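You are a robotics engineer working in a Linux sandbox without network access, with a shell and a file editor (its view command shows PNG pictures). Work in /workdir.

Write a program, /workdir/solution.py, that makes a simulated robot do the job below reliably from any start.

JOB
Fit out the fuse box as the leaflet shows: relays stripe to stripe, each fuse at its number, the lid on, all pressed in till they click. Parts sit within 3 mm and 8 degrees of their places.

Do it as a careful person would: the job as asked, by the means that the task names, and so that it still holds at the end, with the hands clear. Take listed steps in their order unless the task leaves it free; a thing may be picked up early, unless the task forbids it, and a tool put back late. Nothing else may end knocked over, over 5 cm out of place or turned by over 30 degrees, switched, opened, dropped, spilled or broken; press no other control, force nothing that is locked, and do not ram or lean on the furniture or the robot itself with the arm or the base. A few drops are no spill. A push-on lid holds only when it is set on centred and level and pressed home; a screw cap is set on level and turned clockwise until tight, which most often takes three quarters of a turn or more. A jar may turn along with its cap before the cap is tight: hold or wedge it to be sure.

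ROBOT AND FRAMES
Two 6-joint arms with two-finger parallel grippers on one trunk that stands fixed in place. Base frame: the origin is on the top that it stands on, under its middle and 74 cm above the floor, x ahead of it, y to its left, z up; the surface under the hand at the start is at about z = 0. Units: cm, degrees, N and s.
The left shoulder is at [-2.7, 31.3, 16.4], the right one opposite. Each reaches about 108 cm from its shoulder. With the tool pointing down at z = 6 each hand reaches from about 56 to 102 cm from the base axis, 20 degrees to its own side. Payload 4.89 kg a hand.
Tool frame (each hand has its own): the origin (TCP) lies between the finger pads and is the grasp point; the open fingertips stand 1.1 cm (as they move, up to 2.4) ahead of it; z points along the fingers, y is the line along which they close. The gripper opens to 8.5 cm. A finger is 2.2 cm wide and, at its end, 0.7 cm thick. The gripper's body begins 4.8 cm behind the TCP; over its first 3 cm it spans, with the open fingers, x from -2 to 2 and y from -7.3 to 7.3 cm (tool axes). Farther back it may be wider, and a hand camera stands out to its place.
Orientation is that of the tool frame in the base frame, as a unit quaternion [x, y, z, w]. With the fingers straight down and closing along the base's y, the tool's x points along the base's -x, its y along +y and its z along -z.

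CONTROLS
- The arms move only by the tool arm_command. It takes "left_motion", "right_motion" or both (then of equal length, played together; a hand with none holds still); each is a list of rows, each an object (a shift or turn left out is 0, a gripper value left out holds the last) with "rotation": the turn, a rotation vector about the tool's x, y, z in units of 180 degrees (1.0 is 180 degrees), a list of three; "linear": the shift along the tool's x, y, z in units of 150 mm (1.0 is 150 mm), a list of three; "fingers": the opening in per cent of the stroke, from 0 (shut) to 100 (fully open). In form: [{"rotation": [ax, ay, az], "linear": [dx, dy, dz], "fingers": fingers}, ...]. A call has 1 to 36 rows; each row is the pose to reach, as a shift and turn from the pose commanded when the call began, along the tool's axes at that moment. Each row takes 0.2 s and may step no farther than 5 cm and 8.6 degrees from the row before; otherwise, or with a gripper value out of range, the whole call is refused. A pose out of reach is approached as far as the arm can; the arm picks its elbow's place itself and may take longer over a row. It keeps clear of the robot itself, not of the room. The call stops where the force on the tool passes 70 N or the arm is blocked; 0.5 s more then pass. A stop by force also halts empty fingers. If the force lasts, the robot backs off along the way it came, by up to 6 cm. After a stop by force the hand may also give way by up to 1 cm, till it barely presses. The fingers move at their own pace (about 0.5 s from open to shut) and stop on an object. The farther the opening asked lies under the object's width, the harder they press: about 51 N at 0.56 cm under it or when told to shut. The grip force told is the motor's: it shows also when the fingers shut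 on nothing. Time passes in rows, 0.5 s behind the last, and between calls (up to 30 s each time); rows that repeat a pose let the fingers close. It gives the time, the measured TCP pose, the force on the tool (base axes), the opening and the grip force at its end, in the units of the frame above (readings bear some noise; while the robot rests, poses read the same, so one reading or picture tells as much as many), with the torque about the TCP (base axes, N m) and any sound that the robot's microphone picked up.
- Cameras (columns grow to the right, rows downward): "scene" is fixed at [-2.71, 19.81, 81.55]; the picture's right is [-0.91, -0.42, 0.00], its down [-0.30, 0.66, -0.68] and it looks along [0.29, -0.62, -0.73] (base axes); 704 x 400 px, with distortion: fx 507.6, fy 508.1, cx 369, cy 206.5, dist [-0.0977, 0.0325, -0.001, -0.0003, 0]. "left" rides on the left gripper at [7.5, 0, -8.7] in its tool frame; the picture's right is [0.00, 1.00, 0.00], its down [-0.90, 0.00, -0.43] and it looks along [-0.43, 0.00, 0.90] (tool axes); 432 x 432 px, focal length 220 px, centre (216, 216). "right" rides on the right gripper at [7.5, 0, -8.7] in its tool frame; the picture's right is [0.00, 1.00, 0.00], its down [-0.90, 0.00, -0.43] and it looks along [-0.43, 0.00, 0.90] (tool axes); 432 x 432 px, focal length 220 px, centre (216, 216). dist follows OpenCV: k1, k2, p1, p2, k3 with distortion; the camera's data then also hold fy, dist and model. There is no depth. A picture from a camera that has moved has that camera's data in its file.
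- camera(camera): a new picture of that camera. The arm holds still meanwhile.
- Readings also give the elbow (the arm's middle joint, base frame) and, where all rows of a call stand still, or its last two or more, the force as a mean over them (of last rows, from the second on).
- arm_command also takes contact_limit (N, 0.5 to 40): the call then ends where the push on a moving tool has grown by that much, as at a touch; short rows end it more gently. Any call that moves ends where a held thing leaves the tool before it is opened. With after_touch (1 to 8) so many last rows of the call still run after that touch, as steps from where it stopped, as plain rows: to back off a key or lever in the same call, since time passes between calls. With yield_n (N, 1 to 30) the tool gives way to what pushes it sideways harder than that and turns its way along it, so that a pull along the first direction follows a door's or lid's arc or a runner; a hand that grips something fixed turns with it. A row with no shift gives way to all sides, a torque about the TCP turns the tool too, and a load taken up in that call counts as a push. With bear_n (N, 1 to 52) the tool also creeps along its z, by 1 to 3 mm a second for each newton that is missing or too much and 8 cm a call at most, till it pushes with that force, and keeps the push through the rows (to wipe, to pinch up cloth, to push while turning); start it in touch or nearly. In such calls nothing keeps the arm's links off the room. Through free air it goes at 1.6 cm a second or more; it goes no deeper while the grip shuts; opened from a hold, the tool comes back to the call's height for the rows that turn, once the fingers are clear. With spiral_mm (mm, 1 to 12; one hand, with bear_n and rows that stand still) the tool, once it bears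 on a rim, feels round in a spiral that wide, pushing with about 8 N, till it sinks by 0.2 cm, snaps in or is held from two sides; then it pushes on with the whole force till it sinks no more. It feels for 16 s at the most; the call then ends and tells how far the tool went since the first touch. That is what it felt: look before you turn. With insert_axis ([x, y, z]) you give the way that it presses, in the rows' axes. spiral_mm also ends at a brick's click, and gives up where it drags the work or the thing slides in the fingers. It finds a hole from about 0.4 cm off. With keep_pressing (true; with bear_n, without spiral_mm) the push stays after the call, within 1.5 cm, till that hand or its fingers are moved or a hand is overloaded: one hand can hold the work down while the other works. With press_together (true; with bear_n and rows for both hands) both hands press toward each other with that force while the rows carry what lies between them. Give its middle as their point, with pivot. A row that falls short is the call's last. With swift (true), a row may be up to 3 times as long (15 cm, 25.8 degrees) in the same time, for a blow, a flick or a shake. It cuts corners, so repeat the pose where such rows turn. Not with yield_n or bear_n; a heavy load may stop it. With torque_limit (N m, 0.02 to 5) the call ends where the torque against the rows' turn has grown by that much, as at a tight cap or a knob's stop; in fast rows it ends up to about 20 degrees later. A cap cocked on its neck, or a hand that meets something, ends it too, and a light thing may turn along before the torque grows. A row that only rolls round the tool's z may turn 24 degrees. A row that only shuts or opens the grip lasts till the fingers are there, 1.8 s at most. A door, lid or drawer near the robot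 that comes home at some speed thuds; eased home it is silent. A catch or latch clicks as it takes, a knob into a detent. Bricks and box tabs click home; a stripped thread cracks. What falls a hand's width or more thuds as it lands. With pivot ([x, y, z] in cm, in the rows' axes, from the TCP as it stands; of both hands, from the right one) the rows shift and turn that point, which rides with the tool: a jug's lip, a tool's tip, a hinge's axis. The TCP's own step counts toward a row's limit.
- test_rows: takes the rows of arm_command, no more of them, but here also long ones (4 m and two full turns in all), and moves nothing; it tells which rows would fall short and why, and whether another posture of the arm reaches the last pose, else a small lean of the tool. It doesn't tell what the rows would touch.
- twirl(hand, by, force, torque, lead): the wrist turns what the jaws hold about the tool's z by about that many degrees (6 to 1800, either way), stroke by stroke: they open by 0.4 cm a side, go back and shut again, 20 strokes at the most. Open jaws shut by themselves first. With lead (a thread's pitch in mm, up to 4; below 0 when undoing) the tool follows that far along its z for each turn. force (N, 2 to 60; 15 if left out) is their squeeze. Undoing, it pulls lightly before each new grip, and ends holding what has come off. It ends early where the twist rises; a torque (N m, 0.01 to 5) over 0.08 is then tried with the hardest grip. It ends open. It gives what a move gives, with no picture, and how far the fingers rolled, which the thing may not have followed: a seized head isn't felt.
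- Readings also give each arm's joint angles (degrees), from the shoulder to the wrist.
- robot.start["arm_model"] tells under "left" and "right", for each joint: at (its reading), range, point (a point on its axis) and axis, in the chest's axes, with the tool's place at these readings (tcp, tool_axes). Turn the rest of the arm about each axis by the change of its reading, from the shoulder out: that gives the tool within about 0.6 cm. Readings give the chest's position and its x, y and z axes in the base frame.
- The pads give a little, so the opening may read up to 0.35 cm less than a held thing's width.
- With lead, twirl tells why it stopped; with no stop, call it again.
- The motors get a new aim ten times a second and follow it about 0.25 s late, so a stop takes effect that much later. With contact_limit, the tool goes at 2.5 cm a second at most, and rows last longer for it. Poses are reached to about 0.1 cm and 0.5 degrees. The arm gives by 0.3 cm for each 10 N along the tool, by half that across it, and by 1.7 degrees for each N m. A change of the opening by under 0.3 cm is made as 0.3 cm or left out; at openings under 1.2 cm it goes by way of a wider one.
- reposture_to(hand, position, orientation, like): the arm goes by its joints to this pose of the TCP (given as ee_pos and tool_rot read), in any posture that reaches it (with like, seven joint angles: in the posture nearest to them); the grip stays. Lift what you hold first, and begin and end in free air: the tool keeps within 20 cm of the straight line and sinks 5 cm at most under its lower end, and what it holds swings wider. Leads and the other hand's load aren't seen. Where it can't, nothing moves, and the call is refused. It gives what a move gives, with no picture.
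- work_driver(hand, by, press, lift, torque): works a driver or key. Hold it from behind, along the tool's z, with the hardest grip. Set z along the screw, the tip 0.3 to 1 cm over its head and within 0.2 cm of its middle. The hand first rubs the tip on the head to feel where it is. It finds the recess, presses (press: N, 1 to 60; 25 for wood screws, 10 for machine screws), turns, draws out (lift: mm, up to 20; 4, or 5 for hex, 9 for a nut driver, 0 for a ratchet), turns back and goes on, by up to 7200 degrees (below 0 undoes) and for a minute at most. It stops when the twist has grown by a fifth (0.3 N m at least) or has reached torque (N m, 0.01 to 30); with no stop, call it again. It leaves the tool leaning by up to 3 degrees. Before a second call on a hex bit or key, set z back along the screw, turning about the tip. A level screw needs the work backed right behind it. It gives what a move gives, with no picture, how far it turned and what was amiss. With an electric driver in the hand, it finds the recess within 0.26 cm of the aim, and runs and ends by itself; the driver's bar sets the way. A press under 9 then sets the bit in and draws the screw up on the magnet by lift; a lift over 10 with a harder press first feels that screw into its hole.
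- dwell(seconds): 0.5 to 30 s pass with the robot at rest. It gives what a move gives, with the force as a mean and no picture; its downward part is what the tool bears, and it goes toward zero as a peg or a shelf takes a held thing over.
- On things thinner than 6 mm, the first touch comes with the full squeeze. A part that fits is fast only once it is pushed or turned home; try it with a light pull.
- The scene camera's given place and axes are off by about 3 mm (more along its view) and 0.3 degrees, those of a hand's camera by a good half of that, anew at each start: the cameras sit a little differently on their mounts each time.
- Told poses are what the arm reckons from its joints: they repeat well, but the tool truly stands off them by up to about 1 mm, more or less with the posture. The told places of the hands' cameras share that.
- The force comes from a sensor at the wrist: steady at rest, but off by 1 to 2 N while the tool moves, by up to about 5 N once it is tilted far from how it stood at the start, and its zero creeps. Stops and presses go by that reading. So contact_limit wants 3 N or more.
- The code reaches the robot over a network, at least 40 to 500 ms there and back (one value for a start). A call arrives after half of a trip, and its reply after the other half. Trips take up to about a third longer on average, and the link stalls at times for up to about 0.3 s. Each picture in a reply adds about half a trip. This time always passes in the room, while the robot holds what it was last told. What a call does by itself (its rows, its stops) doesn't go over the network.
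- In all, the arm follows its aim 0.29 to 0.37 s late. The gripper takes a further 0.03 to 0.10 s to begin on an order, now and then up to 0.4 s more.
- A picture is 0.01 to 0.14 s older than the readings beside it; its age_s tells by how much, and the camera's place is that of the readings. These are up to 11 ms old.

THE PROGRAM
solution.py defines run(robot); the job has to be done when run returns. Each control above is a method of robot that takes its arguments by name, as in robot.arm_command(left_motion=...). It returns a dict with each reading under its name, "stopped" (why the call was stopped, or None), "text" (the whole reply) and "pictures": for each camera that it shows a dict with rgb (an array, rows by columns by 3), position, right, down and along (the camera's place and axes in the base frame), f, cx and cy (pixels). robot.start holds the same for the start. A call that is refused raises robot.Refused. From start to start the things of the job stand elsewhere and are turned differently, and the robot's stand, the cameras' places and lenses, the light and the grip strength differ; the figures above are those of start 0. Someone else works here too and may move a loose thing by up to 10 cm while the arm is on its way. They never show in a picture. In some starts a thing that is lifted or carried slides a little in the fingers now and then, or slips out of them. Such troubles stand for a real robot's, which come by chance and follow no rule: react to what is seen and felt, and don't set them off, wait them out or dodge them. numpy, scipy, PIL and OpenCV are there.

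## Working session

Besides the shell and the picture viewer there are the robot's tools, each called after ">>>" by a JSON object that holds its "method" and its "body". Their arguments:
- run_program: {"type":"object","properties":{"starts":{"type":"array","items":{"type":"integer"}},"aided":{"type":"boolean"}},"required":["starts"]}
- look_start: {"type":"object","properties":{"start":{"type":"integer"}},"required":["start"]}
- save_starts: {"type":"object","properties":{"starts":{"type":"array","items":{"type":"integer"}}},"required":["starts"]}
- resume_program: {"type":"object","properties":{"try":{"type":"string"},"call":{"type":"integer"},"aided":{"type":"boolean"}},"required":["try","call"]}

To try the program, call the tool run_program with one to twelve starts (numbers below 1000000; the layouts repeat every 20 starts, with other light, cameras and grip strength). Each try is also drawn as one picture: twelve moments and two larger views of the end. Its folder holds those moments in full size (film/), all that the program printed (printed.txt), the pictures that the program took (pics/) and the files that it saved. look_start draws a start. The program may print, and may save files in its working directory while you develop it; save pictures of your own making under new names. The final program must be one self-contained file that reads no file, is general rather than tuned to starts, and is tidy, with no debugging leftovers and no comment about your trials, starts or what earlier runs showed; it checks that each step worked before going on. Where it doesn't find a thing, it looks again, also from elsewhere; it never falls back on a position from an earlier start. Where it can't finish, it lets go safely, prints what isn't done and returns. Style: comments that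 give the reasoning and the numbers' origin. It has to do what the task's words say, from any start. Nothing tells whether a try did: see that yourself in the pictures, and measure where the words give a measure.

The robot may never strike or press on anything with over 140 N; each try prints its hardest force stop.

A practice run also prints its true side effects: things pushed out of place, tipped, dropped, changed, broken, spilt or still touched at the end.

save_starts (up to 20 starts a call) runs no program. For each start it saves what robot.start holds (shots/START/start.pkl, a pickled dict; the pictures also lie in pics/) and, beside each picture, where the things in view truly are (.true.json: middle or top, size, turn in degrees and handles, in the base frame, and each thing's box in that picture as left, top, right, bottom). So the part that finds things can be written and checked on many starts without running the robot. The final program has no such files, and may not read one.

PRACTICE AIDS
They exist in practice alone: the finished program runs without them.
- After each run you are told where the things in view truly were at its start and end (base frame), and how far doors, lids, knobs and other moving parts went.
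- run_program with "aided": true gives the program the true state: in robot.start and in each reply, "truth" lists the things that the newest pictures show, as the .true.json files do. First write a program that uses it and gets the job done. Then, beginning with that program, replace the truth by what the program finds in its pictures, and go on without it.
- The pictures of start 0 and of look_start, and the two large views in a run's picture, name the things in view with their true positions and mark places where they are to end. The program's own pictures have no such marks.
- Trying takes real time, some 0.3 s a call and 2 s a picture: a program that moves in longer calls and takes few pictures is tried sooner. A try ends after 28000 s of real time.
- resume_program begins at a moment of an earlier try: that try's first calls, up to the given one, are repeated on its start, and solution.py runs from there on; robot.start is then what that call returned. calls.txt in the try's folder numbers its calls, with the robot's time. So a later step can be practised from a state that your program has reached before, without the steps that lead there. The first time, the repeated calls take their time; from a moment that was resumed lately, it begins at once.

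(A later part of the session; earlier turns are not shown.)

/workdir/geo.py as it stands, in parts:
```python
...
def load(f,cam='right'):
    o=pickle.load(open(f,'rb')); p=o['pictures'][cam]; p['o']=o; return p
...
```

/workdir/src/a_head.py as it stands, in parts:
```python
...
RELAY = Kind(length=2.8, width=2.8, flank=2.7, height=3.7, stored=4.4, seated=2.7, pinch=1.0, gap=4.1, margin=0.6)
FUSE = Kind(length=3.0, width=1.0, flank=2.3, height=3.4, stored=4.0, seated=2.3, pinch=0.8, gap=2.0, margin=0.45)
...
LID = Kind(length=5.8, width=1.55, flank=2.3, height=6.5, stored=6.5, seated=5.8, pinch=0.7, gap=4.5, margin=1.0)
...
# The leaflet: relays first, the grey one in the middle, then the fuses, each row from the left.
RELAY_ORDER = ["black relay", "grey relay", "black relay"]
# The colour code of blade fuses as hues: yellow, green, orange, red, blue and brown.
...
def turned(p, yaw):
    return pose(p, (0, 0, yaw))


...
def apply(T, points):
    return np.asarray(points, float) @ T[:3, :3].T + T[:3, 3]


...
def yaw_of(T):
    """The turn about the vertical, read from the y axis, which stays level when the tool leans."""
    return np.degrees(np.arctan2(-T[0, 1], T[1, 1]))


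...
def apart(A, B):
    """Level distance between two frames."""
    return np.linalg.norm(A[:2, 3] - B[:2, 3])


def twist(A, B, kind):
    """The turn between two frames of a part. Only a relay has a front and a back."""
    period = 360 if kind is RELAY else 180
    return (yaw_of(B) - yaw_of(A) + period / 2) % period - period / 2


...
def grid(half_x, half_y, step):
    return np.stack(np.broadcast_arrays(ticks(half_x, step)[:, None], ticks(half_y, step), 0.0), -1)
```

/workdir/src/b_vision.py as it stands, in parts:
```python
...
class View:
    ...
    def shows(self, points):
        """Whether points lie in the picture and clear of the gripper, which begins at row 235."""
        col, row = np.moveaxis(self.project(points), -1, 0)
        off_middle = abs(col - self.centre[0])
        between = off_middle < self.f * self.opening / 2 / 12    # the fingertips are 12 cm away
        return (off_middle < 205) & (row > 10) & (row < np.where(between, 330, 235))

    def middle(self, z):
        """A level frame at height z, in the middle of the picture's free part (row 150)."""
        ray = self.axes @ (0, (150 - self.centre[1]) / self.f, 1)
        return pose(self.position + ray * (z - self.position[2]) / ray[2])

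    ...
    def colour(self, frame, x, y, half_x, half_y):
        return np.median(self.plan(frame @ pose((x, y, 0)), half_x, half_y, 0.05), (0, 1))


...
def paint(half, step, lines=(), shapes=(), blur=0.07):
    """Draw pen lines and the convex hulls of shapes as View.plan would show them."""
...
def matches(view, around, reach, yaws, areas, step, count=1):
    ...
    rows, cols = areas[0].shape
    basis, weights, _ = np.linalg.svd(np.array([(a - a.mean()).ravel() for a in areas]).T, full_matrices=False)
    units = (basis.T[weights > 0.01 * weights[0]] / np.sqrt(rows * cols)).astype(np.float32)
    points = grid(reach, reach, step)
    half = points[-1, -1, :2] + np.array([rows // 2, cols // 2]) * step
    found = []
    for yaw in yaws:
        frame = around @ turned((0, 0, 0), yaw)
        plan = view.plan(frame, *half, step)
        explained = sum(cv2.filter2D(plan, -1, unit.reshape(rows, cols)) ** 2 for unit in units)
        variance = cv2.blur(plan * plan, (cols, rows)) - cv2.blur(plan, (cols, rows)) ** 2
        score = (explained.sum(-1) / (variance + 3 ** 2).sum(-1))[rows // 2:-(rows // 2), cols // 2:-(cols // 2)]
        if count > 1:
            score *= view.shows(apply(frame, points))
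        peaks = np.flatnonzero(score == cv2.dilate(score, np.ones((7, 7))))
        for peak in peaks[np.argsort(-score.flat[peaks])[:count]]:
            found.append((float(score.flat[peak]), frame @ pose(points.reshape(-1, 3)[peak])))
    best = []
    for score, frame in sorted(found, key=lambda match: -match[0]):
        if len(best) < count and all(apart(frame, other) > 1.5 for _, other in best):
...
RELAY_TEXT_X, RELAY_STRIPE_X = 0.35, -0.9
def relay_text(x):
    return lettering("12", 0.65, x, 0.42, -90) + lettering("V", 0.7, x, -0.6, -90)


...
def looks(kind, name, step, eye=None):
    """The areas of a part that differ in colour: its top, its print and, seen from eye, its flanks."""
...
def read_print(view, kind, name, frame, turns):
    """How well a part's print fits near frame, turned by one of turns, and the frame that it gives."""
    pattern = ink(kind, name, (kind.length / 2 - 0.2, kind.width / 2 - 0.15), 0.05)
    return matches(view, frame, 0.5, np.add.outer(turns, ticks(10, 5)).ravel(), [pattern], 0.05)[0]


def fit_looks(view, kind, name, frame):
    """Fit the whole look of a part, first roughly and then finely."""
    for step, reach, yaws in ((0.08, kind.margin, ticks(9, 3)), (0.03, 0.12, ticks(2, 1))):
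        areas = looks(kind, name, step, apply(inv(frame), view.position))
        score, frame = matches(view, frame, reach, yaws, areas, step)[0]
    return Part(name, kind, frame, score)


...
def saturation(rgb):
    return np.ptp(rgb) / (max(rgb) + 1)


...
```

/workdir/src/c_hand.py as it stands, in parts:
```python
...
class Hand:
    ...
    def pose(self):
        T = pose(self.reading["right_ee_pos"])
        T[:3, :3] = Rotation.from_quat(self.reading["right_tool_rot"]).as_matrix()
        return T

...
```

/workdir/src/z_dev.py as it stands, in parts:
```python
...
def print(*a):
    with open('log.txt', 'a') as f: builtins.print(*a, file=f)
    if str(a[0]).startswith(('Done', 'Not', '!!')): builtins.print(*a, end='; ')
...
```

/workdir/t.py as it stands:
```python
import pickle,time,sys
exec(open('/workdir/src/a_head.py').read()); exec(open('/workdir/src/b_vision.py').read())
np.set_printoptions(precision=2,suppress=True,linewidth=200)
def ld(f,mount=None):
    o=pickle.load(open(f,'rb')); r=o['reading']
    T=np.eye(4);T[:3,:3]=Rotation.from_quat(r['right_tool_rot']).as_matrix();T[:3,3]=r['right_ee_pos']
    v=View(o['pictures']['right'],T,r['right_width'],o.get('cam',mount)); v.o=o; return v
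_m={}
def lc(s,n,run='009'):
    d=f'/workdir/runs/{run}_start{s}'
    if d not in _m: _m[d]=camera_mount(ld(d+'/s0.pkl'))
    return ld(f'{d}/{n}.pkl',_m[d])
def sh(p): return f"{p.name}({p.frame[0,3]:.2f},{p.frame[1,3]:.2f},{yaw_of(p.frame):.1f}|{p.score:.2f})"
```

View /tmp/a.png

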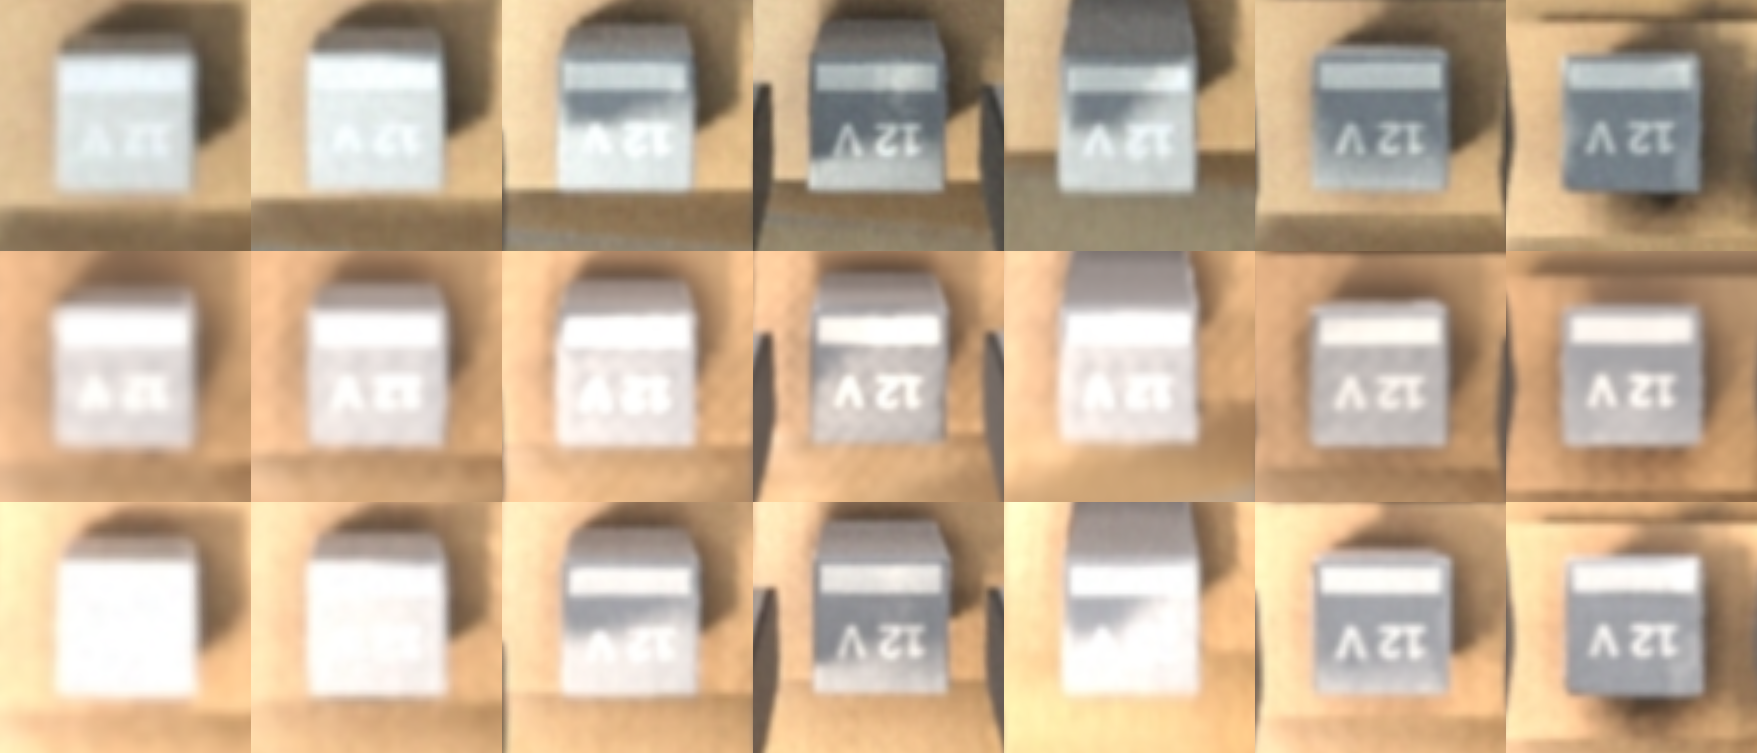

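```bash
cd /workdir && cat > e3.py <<'EOF'
from t import *
import glob,re
SIG=None
def matches(view, around, reach, yaws, areas, step, count=1):
    def hp(im): return im - cv2.GaussianBlur(im,(0,0),SIG/step,borderType=cv2.BORDER_REPLICATE) if SIG else im
    areas=[hp(a) for a in areas]
    rows, cols = areas[0].shape
    basis, weights, _ = np.linalg.svd(np.array([(a - a.mean()).ravel() for a in areas]).T, full_matrices=False)
    units = (basis.T[weights > 0.01 * weights[0]] / np.sqrt(rows * cols)).astype(np.float32)
    points = grid(reach, reach, step)
    half = points[-1, -1, :2] + np.array([rows // 2, cols // 2]) * step
    found = []
    for yaw in yaws:
        frame = around @ turned((0, 0, 0), yaw)
        plan = hp(view.plan(frame, *half, step))
        explained = sum(cv2.filter2D(plan, -1, unit.reshape(rows, cols)) ** 2 for unit in units)
        variance = cv2.blur(plan * plan, (cols, rows)) - cv2.blur(plan, (cols, rows)) ** 2
        score = (explained.sum(-1) / (variance + NOISE ** 2).sum(-1))[rows // 2:-(rows // 2), cols // 2:-(cols // 2)]
        if count > 1:
            score *= view.shows(apply(frame, points))
        peaks = np.flatnonzero(score == cv2.dilate(score, np.ones((7, 7))))
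        for peak in peaks[np.argsort(-score.flat[peaks])[:count]]:
            found.append((float(score.flat[peak]), frame @ pose(points.reshape(-1, 3)[peak])))
    best = []
    for score, frame in sorted(found, key=lambda match: -match[0]):
        if len(best) < count and all(apart(frame, other) > 1.5 for _, other in best):
            best.append((score, frame))
    return best
import t; t.matches=matches
def ana(v,fr):
    l0,f=read_print(v,RELAY,"relay",fr,(0,90,180,270))
    r=fit_looks(v,RELAY,'relay',f)
    text=paint((0.6,1.15),0.05,relay_text(0))
    l,_=matches(v,r.frame@pose((RELAY_TEXT_X,0,0)),0.15,[0],[text],0.05)[0]
    return f'{l0:.2f} {sh(r)[5:]} t{l:.2f}'
if __name__=='__main__':
  for s in (25,27,31):
    for n,tag in zip(range(5,12),'h12 h8 h4.5 h2 lean-10 lean25 lean40'.split()):
        v=ld(f'runs/020_start{s}/v{n:02d}.pkl'); fr=pose((14.7,-74.3,4.4)); o=[]
        for SIG,NOISE in ((0.4,2),(0.25,2),(0.15,1.5)): o.append(ana(v,fr))
        print(s,f'{tag:8}',' | '.join(o))
EOF
python3 e3.py
```

```text
25 h12      0.37 (14.50,-74.51,-89.0|0.58) t0.06 | 0.30 (14.52,-74.50,-90.0|0.48) t0.06 | 0.20 (14.49,-74.53,-91.0|0.38) t0.05
25 h8       0.40 (14.50,-74.56,180.0|0.62) t0.19 | 0.31 (14.50,-74.56,180.0|0.55) t0.12 | 0.20 (14.50,-74.53,180.0|0.45) t0.06
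25 h4.5     0.48 (14.40,-74.58,-0.0|0.51) t0.39 | 0.48 (14.40,-74.58,-0.0|0.49) t0.37 | 0.45 (14.40,-74.55,-0.0|0.44) t0.36
25 h2       0.51 (14.43,-74.50,-1.0|0.32) t0.47 | 0.57 (14.43,-74.50,-1.0|0.34) t0.59 | 0.61 (14.43,-74.50,-1.0|0.35) t0.65
25 lean-10  0.49 (14.45,-74.55,-0.0|0.55) t0.47 | 0.51 (14.45,-74.55,-0.0|0.55) t0.51 | 0.48 (14.45,-74.55,-0.0|0.49) t0.52
25 lean25   0.71 (14.40,-74.50,-0.0|0.48) t0.70 | 0.72 (14.43,-74.50,-1.0|0.47) t0.73 | 0.71 (14.43,-74.50,-0.0|0.47) t0.71
25 lean40   0.66 (14.40,-74.50,-0.0|0.47) t0.74 | 0.65 (14.40,-74.50,-0.0|0.48) t0.73 | 0.65 (14.40,-74.50,-0.0|0.46) t0.71
27 h12      0.45 (14.50,-74.53,-0.0|0.79) t0.58 | 0.33 (14.54,-74.53,-90.0|0.61) t0.04 | 0.23 (14.50,-74.53,-0.0|0.62) t0.45
27 h8       0.44 (14.50,-74.50,-0.0|0.78) t0.59 | 0.33 (14.52,-74.51,0.0|0.70) t0.55 | 0.23 (14.52,-74.48,0.0|0.58) t0.49
27 h4.5     0.41 (14.53,-74.53,-0.0|0.73) t0.57 | 0.31 (14.50,-74.53,-0.0|0.67) t0.52 | 0.21 (14.51,-74.53,0.0|0.57) t0.41
27 h2       0.76 (14.45,-74.47,-0.0|0.63) t0.69 | 0.69 (14.48,-74.47,-0.0|0.57) t0.65 | 0.62 (14.48,-74.47,-0.0|0.51) t0.62
27 lean-10  0.36 (14.45,-74.53,-0.0|0.73) t0.57 | 0.26 (14.45,-74.53,-0.0|0.64) t0.52 | 0.19 (14.43,-74.53,0.0|0.52) t0.43
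27 lean25   0.75 (14.48,-74.50,-0.0|0.78) t0.75 | 0.69 (14.48,-74.53,-0.0|0.73) t0.71 | 0.62 (14.48,-74.53,-0.0|0.65) t0.67
27 lean40   0.81 (14.45,-74.50,-0.0|0.83) t0.80 | 0.77 (14.45,-74.50,-0.0|0.81) t0.78 | 0.73 (14.45,-74.50,-0.0|0.76) t0.74
31 h12      0.39 (14.54,-74.44,-89.0|0.66) t0.02 | 0.29 (14.54,-74.47,-90.0|0.59) t0.01 | 0.16 (14.54,-74.47,-90.0|0.51) t0.00
31 h8       0.45 (14.53,-74.52,180.0|0.64) t0.15 | 0.34 (14.53,-74.52,180.0|0.57) t0.10 | 0.22 (14.50,-74.52,180.0|0.49) t0.05
31 h4.5     0.61 (14.48,-74.45,-0.0|0.63) t0.37 | 0.55 (14.48,-74.45,-0.0|0.58) t0.38 | 0.48 (14.48,-74.45,-0.0|0.50) t0.38
31 h2       0.67 (14.43,-74.43,-0.0|0.51) t0.62 | 0.67 (14.43,-74.42,-1.0|0.50) t0.69 | 0.64 (14.43,-74.42,-1.0|0.49) t0.70
31 lean-10  0.38 (14.45,-74.48,1.0|0.60) t0.17 | 0.30 (14.44,-74.48,-0.0|0.52) t0.17 | 0.19 (14.45,-74.50,1.0|0.42) t0.13
31 lean25   0.75 (14.45,-74.48,-1.0|0.61) t0.74 | 0.73 (14.45,-74.47,-1.0|0.56) t0.73 | 0.70 (14.45,-74.47,-1.0|0.50) t0.70
31 lean40   0.70 (14.40,-74.45,-1.0|0.56) t0.82 | 0.67 (14.43,-74.45,-0.0|0.53) t0.78 | 0.63 (14.43,-74.45,-1.0|0.49) t0.75
```

```bash
cd /workdir && cat > ds.py <<'EOF'
"""labelled close looks from the logs: (file, 'close'|'seat', name, frame)"""
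import glob,re
from t import *
RACK={'fuse 40':(16.9,-27.3),'fuse 30':(16.9,-22.5),'fuse 20':(16.9,-17.7),'fuse 70':(23.1,-27.3),'fuse 60':(23.1,-22.5),'fuse 50':(23.1,-17.7),'black relay':(14.5,-62.5),'black relay2':(14.5,-68.5),'grey relay':(14.5,-74.5)}
def kind_of(n): return FUSE if n.startswith('fuse') else LID if n=='lid' else RELAY
def looks_of(pattern):
    out=[]
    for d in sorted(glob.glob(pattern)):
        state=None
        for l in open(d+'/log.txt'):
            m=re.match(r'  plan (.*)\(([-\d.]+),([-\d.]+),([-\d.]+),([-\d.]+)\|',l)
            if m:
                x,y,z,yaw=map(float,m.groups()[1:]); n=m.group(1)
                if n!='lid':
                    k=min(RACK,key=lambda k:np.hypot(RACK[k][0]-x,RACK[k][1]-y))
                    if np.hypot(RACK[k][0]-x,RACK[k][1]-y)<1: x,y=RACK[k]; n=k.rstrip('2') if 'relay' in k else k; yaw=0
                    else: n='none '+n
                state=(n,turned((x,y,kind_of(n.replace('none ','')).stored),yaw))
            elif l.startswith(('  close','!! gone','==')): state=None
            elif l.startswith('  look') and state: out.append((f'{d}/{l.split()[1]}.pkl',*state))
    return out
EOF
cat > e4.py <<'EOF'
from ds import *
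import e3,t,multiprocessing as mp
cv2.setNumThreads(1)
D=looks_of('runs/01[1278]_start*')+[(f'runs/020_start{s}/v{n:02d}.pkl','grey relay',pose((14.5,-74.5,4.4))) for s in (25,27,31) for n in range(5,12)]
def job(d):
    f,n,fr=d; v=ld(f); k=kind_of(n.replace('none ','')); o=dict(f=f,n=n)
    for tag,s,no in (('plain',None,3),('hp',0.4,2)):
        e3.SIG,e3.NOISE=s,no
        p=fit_looks(v,k,n,fr@pose((0.15,0.1,0))); o[tag]=(p.score,*(p.frame-fr)[:2,3],twist(fr,p.frame,k))
        if k is RELAY:
            text=paint((0.6,1.15),0.05,relay_text(0))
            o[tag+'t']=[t.matches(v,p.frame@turned((0,0,0),a)@pose((RELAY_TEXT_X,0,0)),0.15,[0],[text],0.05)[0][0] for a in (0,90,180,270)]
    if k is RELAY: o['bs']=[v.colour(p.frame,x,0,0.15,1.0).mean() for x in (1.0,RELAY_STRIPE_X,-0.35)]
    if n in('fuse 40','fuse 70'):
        e3.SIG,e3.NOISE=None,3
        o['pr']=[read_print(v,FUSE,nm,fr,(0,180))[0] for nm in('fuse 40','fuse 70')]
        o['body']=(v.colour(p.frame,1,0,.2,.2)+v.colour(p.frame,-1,0,.2,.2))/2
    return o
with mp.Pool(2) as P: R=P.map(job,D)
pickle.dump(R,open('/tmp/R4.pkl','wb'))
for g in ('black','grey','fuse','lid','none'):
    S=[r for r in R if r['n'].startswith(g)]
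    if not S: continue
    print(g,len(S))
    for tag in('plain','hp'):
        A=np.array([r[tag] for r in S]); print('  ',tag,'score',np.percentile(A[:,0],[0,10,50,100]),'dx',np.percentile(A[:,1],[0,50,100]),round(A[:,1].std(),3),'dy',np.percentile(A[:,2],[0,50,100]),round(A[:,2].std(),3),'yaw',np.percentile(A[:,3],[0,100]))
        if tag+'t' in S[0]:
            T=np.array([r[tag+'t'] for r in S]); print('     text',np.percentile(T[:,0],[0,10,50,100]),'wrong turns',np.percentile(T[:,1:].max(1),[50,90,100]))
    if 'bs' in S[0]:
        B=np.array([r['bs'] for r in S]); print('   ratio',np.sort(B[:,0]/B[:,1])); print('   ratio2',np.sort(B[:,2]/B[:,1]))
for n in('fuse 40','fuse 70'):
    S=[r for r in R if r['n']==n]; print(n,'print40-print70',np.sort([r['pr'][0]-r['pr'][1] for r in S]),'\n  red',np.sort([r['body'][0] for r in S]).round(),'\n  sat',np.sort([saturation(r['body']) for r in S]))
EOF
time python3 e4.py
```

```text
black 40
   plain score [0.57 0.78 0.84 0.88] dx [-0.12 -0.04  0.04] 0.035 dy [-0.03  0.02  0.1 ] 0.029 yaw [-1.  0.]
     text [0.74 0.81 0.84 0.87] wrong turns [0.17 0.2  0.25]
   hp score [0.77 0.86 0.89 0.91] dx [-0.12 -0.04  0.04] 0.036 dy [-0.03  0.02  0.1 ] 0.031 yaw [-1.  0.]
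     text [0.71 0.79 0.81 0.85] wrong turns [0.2  0.21 0.23]
   ratio [0.25 0.26 0.26 0.27 0.27 0.28 0.28 0.28 0.28 0.28 0.29 0.29 0.29 0.29 0.3  0.3  0.3  0.3  0.31 0.31 0.31 0.32 0.32 0.32 0.32 0.32 0.32 0.33 0.33 0.34 0.34 0.35 0.36 0.38 0.38 0.39 0.44 0.45 0.47
 0.57]
   ratio2 [0.22 0.25 0.25 0.25 0.27 0.27 0.27 0.27 0.27 0.28 0.28 0.29 0.29 0.29 0.29 0.29 0.29 0.3  0.31 0.31 0.31 0.31 0.31 0.32 0.33 0.33 0.33 0.33 0.34 0.34 0.34 0.34 0.36 0.36 0.36 0.36 0.37 0.38 0.51
 0.6 ]
grey 44
   plain score [0.22 0.4  0.77 0.88] dx [-0.62 -0.04  0.06] 0.105 dy [-0.09 -0.02  0.1 ] 0.048 yaw [-8.  1.]
     text [0.02 0.2  0.69 0.81] wrong turns [0.16 0.26 0.35]
   hp score [0.33 0.49 0.73 0.83] dx [-0.17 -0.05  0.04] 0.044 dy [-0.06 -0.01  0.07] 0.032 yaw [-1.  1.]
     text [0.02 0.17 0.7  0.81] wrong turns [0.2  0.24 0.29]
   ratio [0.65 0.66 0.76 0.76 0.79 0.79 0.79 0.79 0.79 0.79 0.81 0.81 0.81 0.82 0.83 0.85 0.86 0.86 0.87 0.87 0.89 0.9  0.9  0.9  0.9  0.91 0.91 0.91 0.92 0.92 0.93 0.96 0.96 0.97 0.97 0.98 0.99 0.99 1.
 1.07 1.09 1.11 1.11 1.11]
   ratio2 [0.6  0.63 0.64 0.64 0.66 0.66 0.66 0.67 0.67 0.67 0.68 0.71 0.72 0.72 0.74 0.75 0.76 0.78 0.79 0.79 0.79 0.8  0.81 0.83 0.85 0.86 0.86 0.86 0.88 0.88 0.89 0.89 0.89 0.89 0.9  0.91 0.91 0.93 0.97
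 0.97 0.97 0.98 0.99 1.  ]
fuse 102
   plain score [0.62 0.71 0.8  0.94] dx [-0.14 -0.01  0.1 ] 0.058 dy [-0.06  0.02  0.09] 0.03 yaw [-2.  2.]
   hp score [0.71 0.76 0.82 0.89] dx [-0.14 -0.01  0.07] 0.058 dy [-0.06  0.02  0.07] 0.03 yaw [-2.  4.]
lid 17
   plain score [0.92 0.93 0.94 0.97] dx [-0.    0.03  0.14] 0.039 dy [-0.24 -0.05  0.1 ] 0.1 yaw [-1.  1.]
   hp score [0.79 0.8  0.86 0.88] dx [0.   0.03 0.14] 0.038 dy [-0.2  -0.05  0.1 ] 0.092 yaw [-1.  1.]
fuse 40 print40-print70 [0.19 0.19 0.2  0.2  0.21 0.21 0.21 0.21 0.21 0.21 0.22 0.22 0.22 0.23 0.24 0.24 0.25] 
  red [178. 194. 215. 217. 221. 225. 227. 228. 233. 235. 237. 240. 243. 244. 245. 254. 254.] 
  sat [0.74 0.74 0.75 0.76 0.76 0.76 0.76 0.76 0.76 0.76 0.77 0.77 0.77 0.77 0.78 0.8  0.81]
fuse 70 print40-print70 [-0.21 -0.2  -0.19 -0.19 -0.18 -0.18 -0.18 -0.17 -0.16 -0.16 -0.16 -0.16 -0.15 -0.15 -0.15 -0.14 -0.13] 
  red [117. 126. 134. 134. 140. 141. 148. 154. 157. 158. 159. 160. 170. 174. 174. 179. 181.] 
  sat [0.48 0.51 0.51 0.52 0.52 0.53 0.53 0.53 0.54 0.55 0.55 0.56 0.56 0.56 0.56 0.58 0.58]
real	0m23.977s
user	0m45.808s
sys	0m0.587s
```

```bash
cd /workdir && cp -r src src_v1 && python3 - <<'EOF'
import re
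p='src/b_vision.py'; s=open(p).read()
s=s.replace('''def matches(view, around, reach, yaws, areas, step, count=1):
    """The best places of a pattern in the plane of a frame, within reach of it, as (score, frame).

    The pattern is a list of painted areas, each of a colour of its own. The score, from 0 to 1, is
    the share of the picture's variance that they explain, so light and colour cast don't change
    it. Three grey levels of noise are added to that variance to keep blank patches out.
    """
    rows, cols = areas[0].shape
''','''def matches(view, around, reach, yaws, areas, step, count=1, edges=False):
    """The best places of a pattern in the plane of a frame, within reach of it, as (score, frame).

    The pattern is a list of painted areas, each of a colour of its own. The score, from 0 to 1, is
    the share of the picture's variance that they explain, so light and colour cast don't change
    it. A little noise is added to that variance to keep blank patches out. With edges, only detail
    under about 4 mm counts, which leaves out the soft border of a shadow.
    """
    def detail(image):
        return image - cv2.GaussianBlur(image, (0, 0), 0.4 / step, borderType=cv2.BORDER_REPLICATE) if edges else image

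    areas = [detail(area) for area in areas]
    noise = 2 if edges else 3    # grey levels
    rows, cols = areas[0].shape
''')
s=s.replace("plan = view.plan(frame, *half, step)\n        explained","plan = detail(view.plan(frame, *half, step))\n        explained")
s=s.replace("(variance + 3 ** 2)","(variance + noise ** 2)")
s=s.replace("score, frame = matches(view, frame, reach, yaws, areas, step)[0]\n    return Part","score, frame = matches(view, frame, reach, yaws, areas, step, edges=True)[0]\n    return Part")
open(p,'w').write(s)
EOF
cat > e5.py <<'EOF'
from ds import *
import multiprocessing as mp
cv2.setNumThreads(1)
REL=[(14.5,-62.5),(14.5,-68.5),(14.5,-74.5)]
text=paint((0.6,1.15),0.05,relay_text(0))
def ana(v,fr):
    fits=[fit_looks(v,RELAY,'relay',fr@turned((0,0,0),a)) for a in (0,90,180,270)]
    l,r=max(((matches(v,f.frame@pose((RELAY_TEXT_X,0,0)),0.15,[0],[text],0.05,edges=True)[0][0],f) for f in fits),key=lambda x:x[0]+x[1].score)
    b,s=(v.colour(r.frame,x,0,0.15,1.0).mean() for x in (1.0,RELAY_STRIPE_X))
    return dict(text=l,score=r.score,b=b,s=s,yaw=yaw_of(r.frame),x=r.frame[0,3],y=r.frame[1,3],sat=saturation(v.colour(r.frame,0,0,1,1)),lo=np.percentile(v.plan(r.frame,1.0,1.0,0.1).min(2),10))
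def job(f):
    v=ld(f); out=[]
    if v.tool[2,3]<16 or v.tool[2,3]>30: return out
    step=RELAY.margin/3.2
    for edges in (False,True):
        rough=matches(v,v.middle(4.4),22,np.arange(0,360,15),looks(RELAY,"00",step),step,count=12,edges=edges)
        for rank,(s,fr) in enumerate(rough):
            d=[np.hypot(fr[0,3]-x,fr[1,3]-y) for x,y in REL]; k=int(np.argmin(d)) if min(d)<0.8 else -1
            o=dict(f=f[5:],k=k,rank=rank,rough=s,edges=edges)
            if edges and saturation(v.colour(fr,0,0,1,1))<0.35: o.update(ana(v,fr))
            out.append(o)
    return out
fs=sorted(set(glob.glob('runs/01[28]_start*/v0[14].pkl')+glob.glob('runs/020_start*/v0[25].pkl')+[f'runs/018_start{s}/v{n:02d}.pkl' for s in (25,27,31) for n in (3,9,11,12,13,18)]))
with mp.Pool(2) as P: R=sum(P.map(job,fs),[])
pickle.dump(R,open('/tmp/R5.pkl','wb'))
EOF
time python3 e5.py; cat > e5b.py <<'EOF'
from t import *
R=pickle.load(open('/tmp/R5.pkl','rb'))
for e in(False,True):
    for k in range(3):
        S=[r for r in R if r['edges']==e and r['k']==k]; print('edges',e,k,len(S),'rank',np.percentile([r['rank'] for r in S],[50,90,100]),'rough',np.percentile([r['rough'] for r in S],[0,10,50]))
    print('  false rough',np.percentile([r['rough'] for r in R if r['edges']==e and r['k']<0],[10,50,90,100]))
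def show(r): print(r['f'],r['k'],r['rank'],*[f'{k} {r[k]:.2f}' for k in 'rough score text b s lo sat yaw x y'.split()])
S=[r for r in R if 'text' in r]
print('true weak'); [show(r) for r in S if r['k']>=0 and (r['text']<0.45 or abs(r['yaw'])>5 or (r['b']<0.6*r['s'])!=(r['k']<2))]
print('false strong'); [show(r) for r in S if r['k']<0 and (r['text']>0.33 or r['score']>0.42 and r['lo']>200)]
EOF
python3 e5b.py
```

```text
multiprocessing.pool.RemoteTraceback: 
"""
Traceback (most recent call last):
  File "/workdir/e5.py", line 12, in job
    v=ld(f); out=[]
  File "/workdir/t.py", line 5, in ld
    o=pickle.load(open(f,'rb')); r=o['reading']
                  ~~~~^^^^^^^^
FileNotFoundError: [Errno 2] No such file or directory: 'runs/018_start27/v18.pkl'
"""

The above exception was the direct cause of the following exception:

Traceback (most recent call last):
  File "/workdir/e5.py", line 24, in <module>
    with mp.Pool(2) as P: R=sum(P.map(job,fs),[])
                                ~~~~~^^^^^^^^
FileNotFoundError: [Errno 2] No such file or directory: 'runs/018_start27/v18.pkl'

real	3m2.652s
user	5m51.677s
sys	0m5.152s
Traceback (most recent call last):
  File "/workdir/e5b.py", line 2, in <module>
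    R=pickle.load(open('/tmp/R5.pkl','rb'))
                  ~~~~^^^^^^^^^^^^^^^^^^^^
FileNotFoundError: [Errno 2] No such file or directory: '/tmp/R5.pkl'
```

```bash
cd /workdir && sed -i 's/^with mp.Pool/import os; fs=[f for f in fs if os.path.exists(f)]\nwith mp.Pool/' e5.py && time python3 e5.py; python3 e5b.py
```

```text
edges False 0 45 rank [1. 2. 4.] rough [0.44 0.51 0.61]
edges False 1 31 rank [ 2.  6. 11.] rough [0.39 0.45 0.63]
edges False 2 33 rank [0. 2. 7.] rough [0.42 0.5  0.76]
  false rough [0.38 0.43 0.5  0.7 ]
edges True 0 46 rank [0. 1. 3.] rough [0.33 0.58 0.7 ]
edges True 1 34 rank [0.5 1.  2. ] rough [0.39 0.53 0.69]
edges True 2 33 rank [2. 2. 7.] rough [0.31 0.45 0.59]
  false rough [0.27 0.3  0.4  0.54]
true weak
018_start23/v04.pkl 2 2 rough 0.64 score 0.79 text 0.43 b 213.99 s 230.98 lo 203.17 sat 0.05 yaw -0.00 x 14.45 y -74.45
018_start25/v04.pkl 2 0 rough 0.65 score 0.80 text 0.19 b 239.91 s 252.56 lo 233.43 sat 0.03 yaw -0.00 x 14.56 y -74.44
018_start25/v09.pkl 2 1 rough 0.59 score 0.74 text 0.15 b 253.42 s 244.08 lo 236.58 sat 0.03 yaw 180.00 x 14.55 y -74.45
018_start25/v11.pkl 2 0 rough 0.62 score 0.80 text 0.15 b 251.13 s 242.25 lo 235.30 sat 0.04 yaw 180.00 x 14.64 y -74.38
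018_start25/v12.pkl 2 1 rough 0.59 score 0.68 text 0.42 b 234.55 s 253.67 lo 230.03 sat 0.03 yaw -0.00 x 14.59 y -74.53
018_start27/v04.pkl 2 2 rough 0.64 score 0.75 text 0.02 b 254.32 s 254.64 lo 253.97 sat 0.00 yaw -90.00 x 14.59 y -74.49
018_start27/v09.pkl 2 1 rough 0.56 score 0.66 text 0.02 b 254.18 s 254.59 lo 253.42 sat 0.00 yaw -90.00 x 14.60 y -74.43
018_start27/v11.pkl 2 1 rough 0.44 score 0.72 text 0.02 b 254.96 s 254.86 lo 254.26 sat 0.00 yaw 1.00 x 14.65 y -74.37
018_start27/v12.pkl 2 1 rough 0.58 score 0.77 text 0.10 b 254.83 s 254.62 lo 249.71 sat 0.00 yaw 180.00 x 14.62 y -74.59
018_start29/v04.pkl 2 2 rough 0.59 score 0.78 text 0.45 b 198.58 s 214.01 lo 186.32 sat 0.09 yaw -0.00 x 14.59 y -74.43
018_start31/v04.pkl 2 3 rough 0.44 score 0.56 text 0.01 b 254.28 s 253.97 lo 252.76 sat 0.00 yaw -90.00 x 14.63 y -74.41
018_start31/v09.pkl 1 0 rough 0.52 score 0.63 text 0.63 b 153.99 s 253.87 lo 152.13 sat 0.03 yaw -0.00 x 14.53 y -68.46
018_start31/v09.pkl 2 7 rough 0.31 score 0.42 text 0.01 b 253.85 s 254.32 lo 252.79 sat 0.00 yaw -85.00 x 14.65 y -74.36
018_start31/v13.pkl 2 1 rough 0.43 score 0.59 text 0.01 b 254.20 s 253.81 lo 252.69 sat 0.00 yaw -90.00 x 14.59 y -74.41
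018_start31/v18.pkl 2 1 rough 0.58 score 0.67 text 0.02 b 254.20 s 254.24 lo 252.77 sat 0.00 yaw -90.00 x 14.60 y -74.52
018_start32/v04.pkl 2 2 rough 0.55 score 0.70 text 0.42 b 240.87 s 254.59 lo 235.26 sat 0.04 yaw 1.00 x 14.51 y -74.47
020_start31/v02.pkl 2 2 rough 0.57 score 0.75 text 0.07 b 254.21 s 251.06 lo 246.04 sat 0.01 yaw 180.00 x 14.63 y -74.47
020_start31/v05.pkl 2 2 rough 0.54 score 0.65 text 0.04 b 254.44 s 254.41 lo 252.54 sat 0.00 yaw -179.00 x 14.55 y -74.46
false strong
012_start17/v04.pkl -1 10 rough 0.30 score 0.68 text 0.01 b 218.44 s 218.32 lo 215.54 sat 0.01 yaw -2.00 x 34.14 y -68.09
012_start21/v01.pkl -1 3 rough 0.33 score 0.39 text 0.33 b 91.19 s 126.98 lo 83.03 sat 0.11 yaw 74.00 x 42.57 y -54.20
018_start30/v01.pkl -1 10 rough 0.28 score 0.35 text 0.35 b 91.66 s 134.70 lo 78.57 sat 0.22 yaw 73.00 x 42.73 y -53.74
real	3m26.696s
user	6m10.054s
sys	0m7.206s
```

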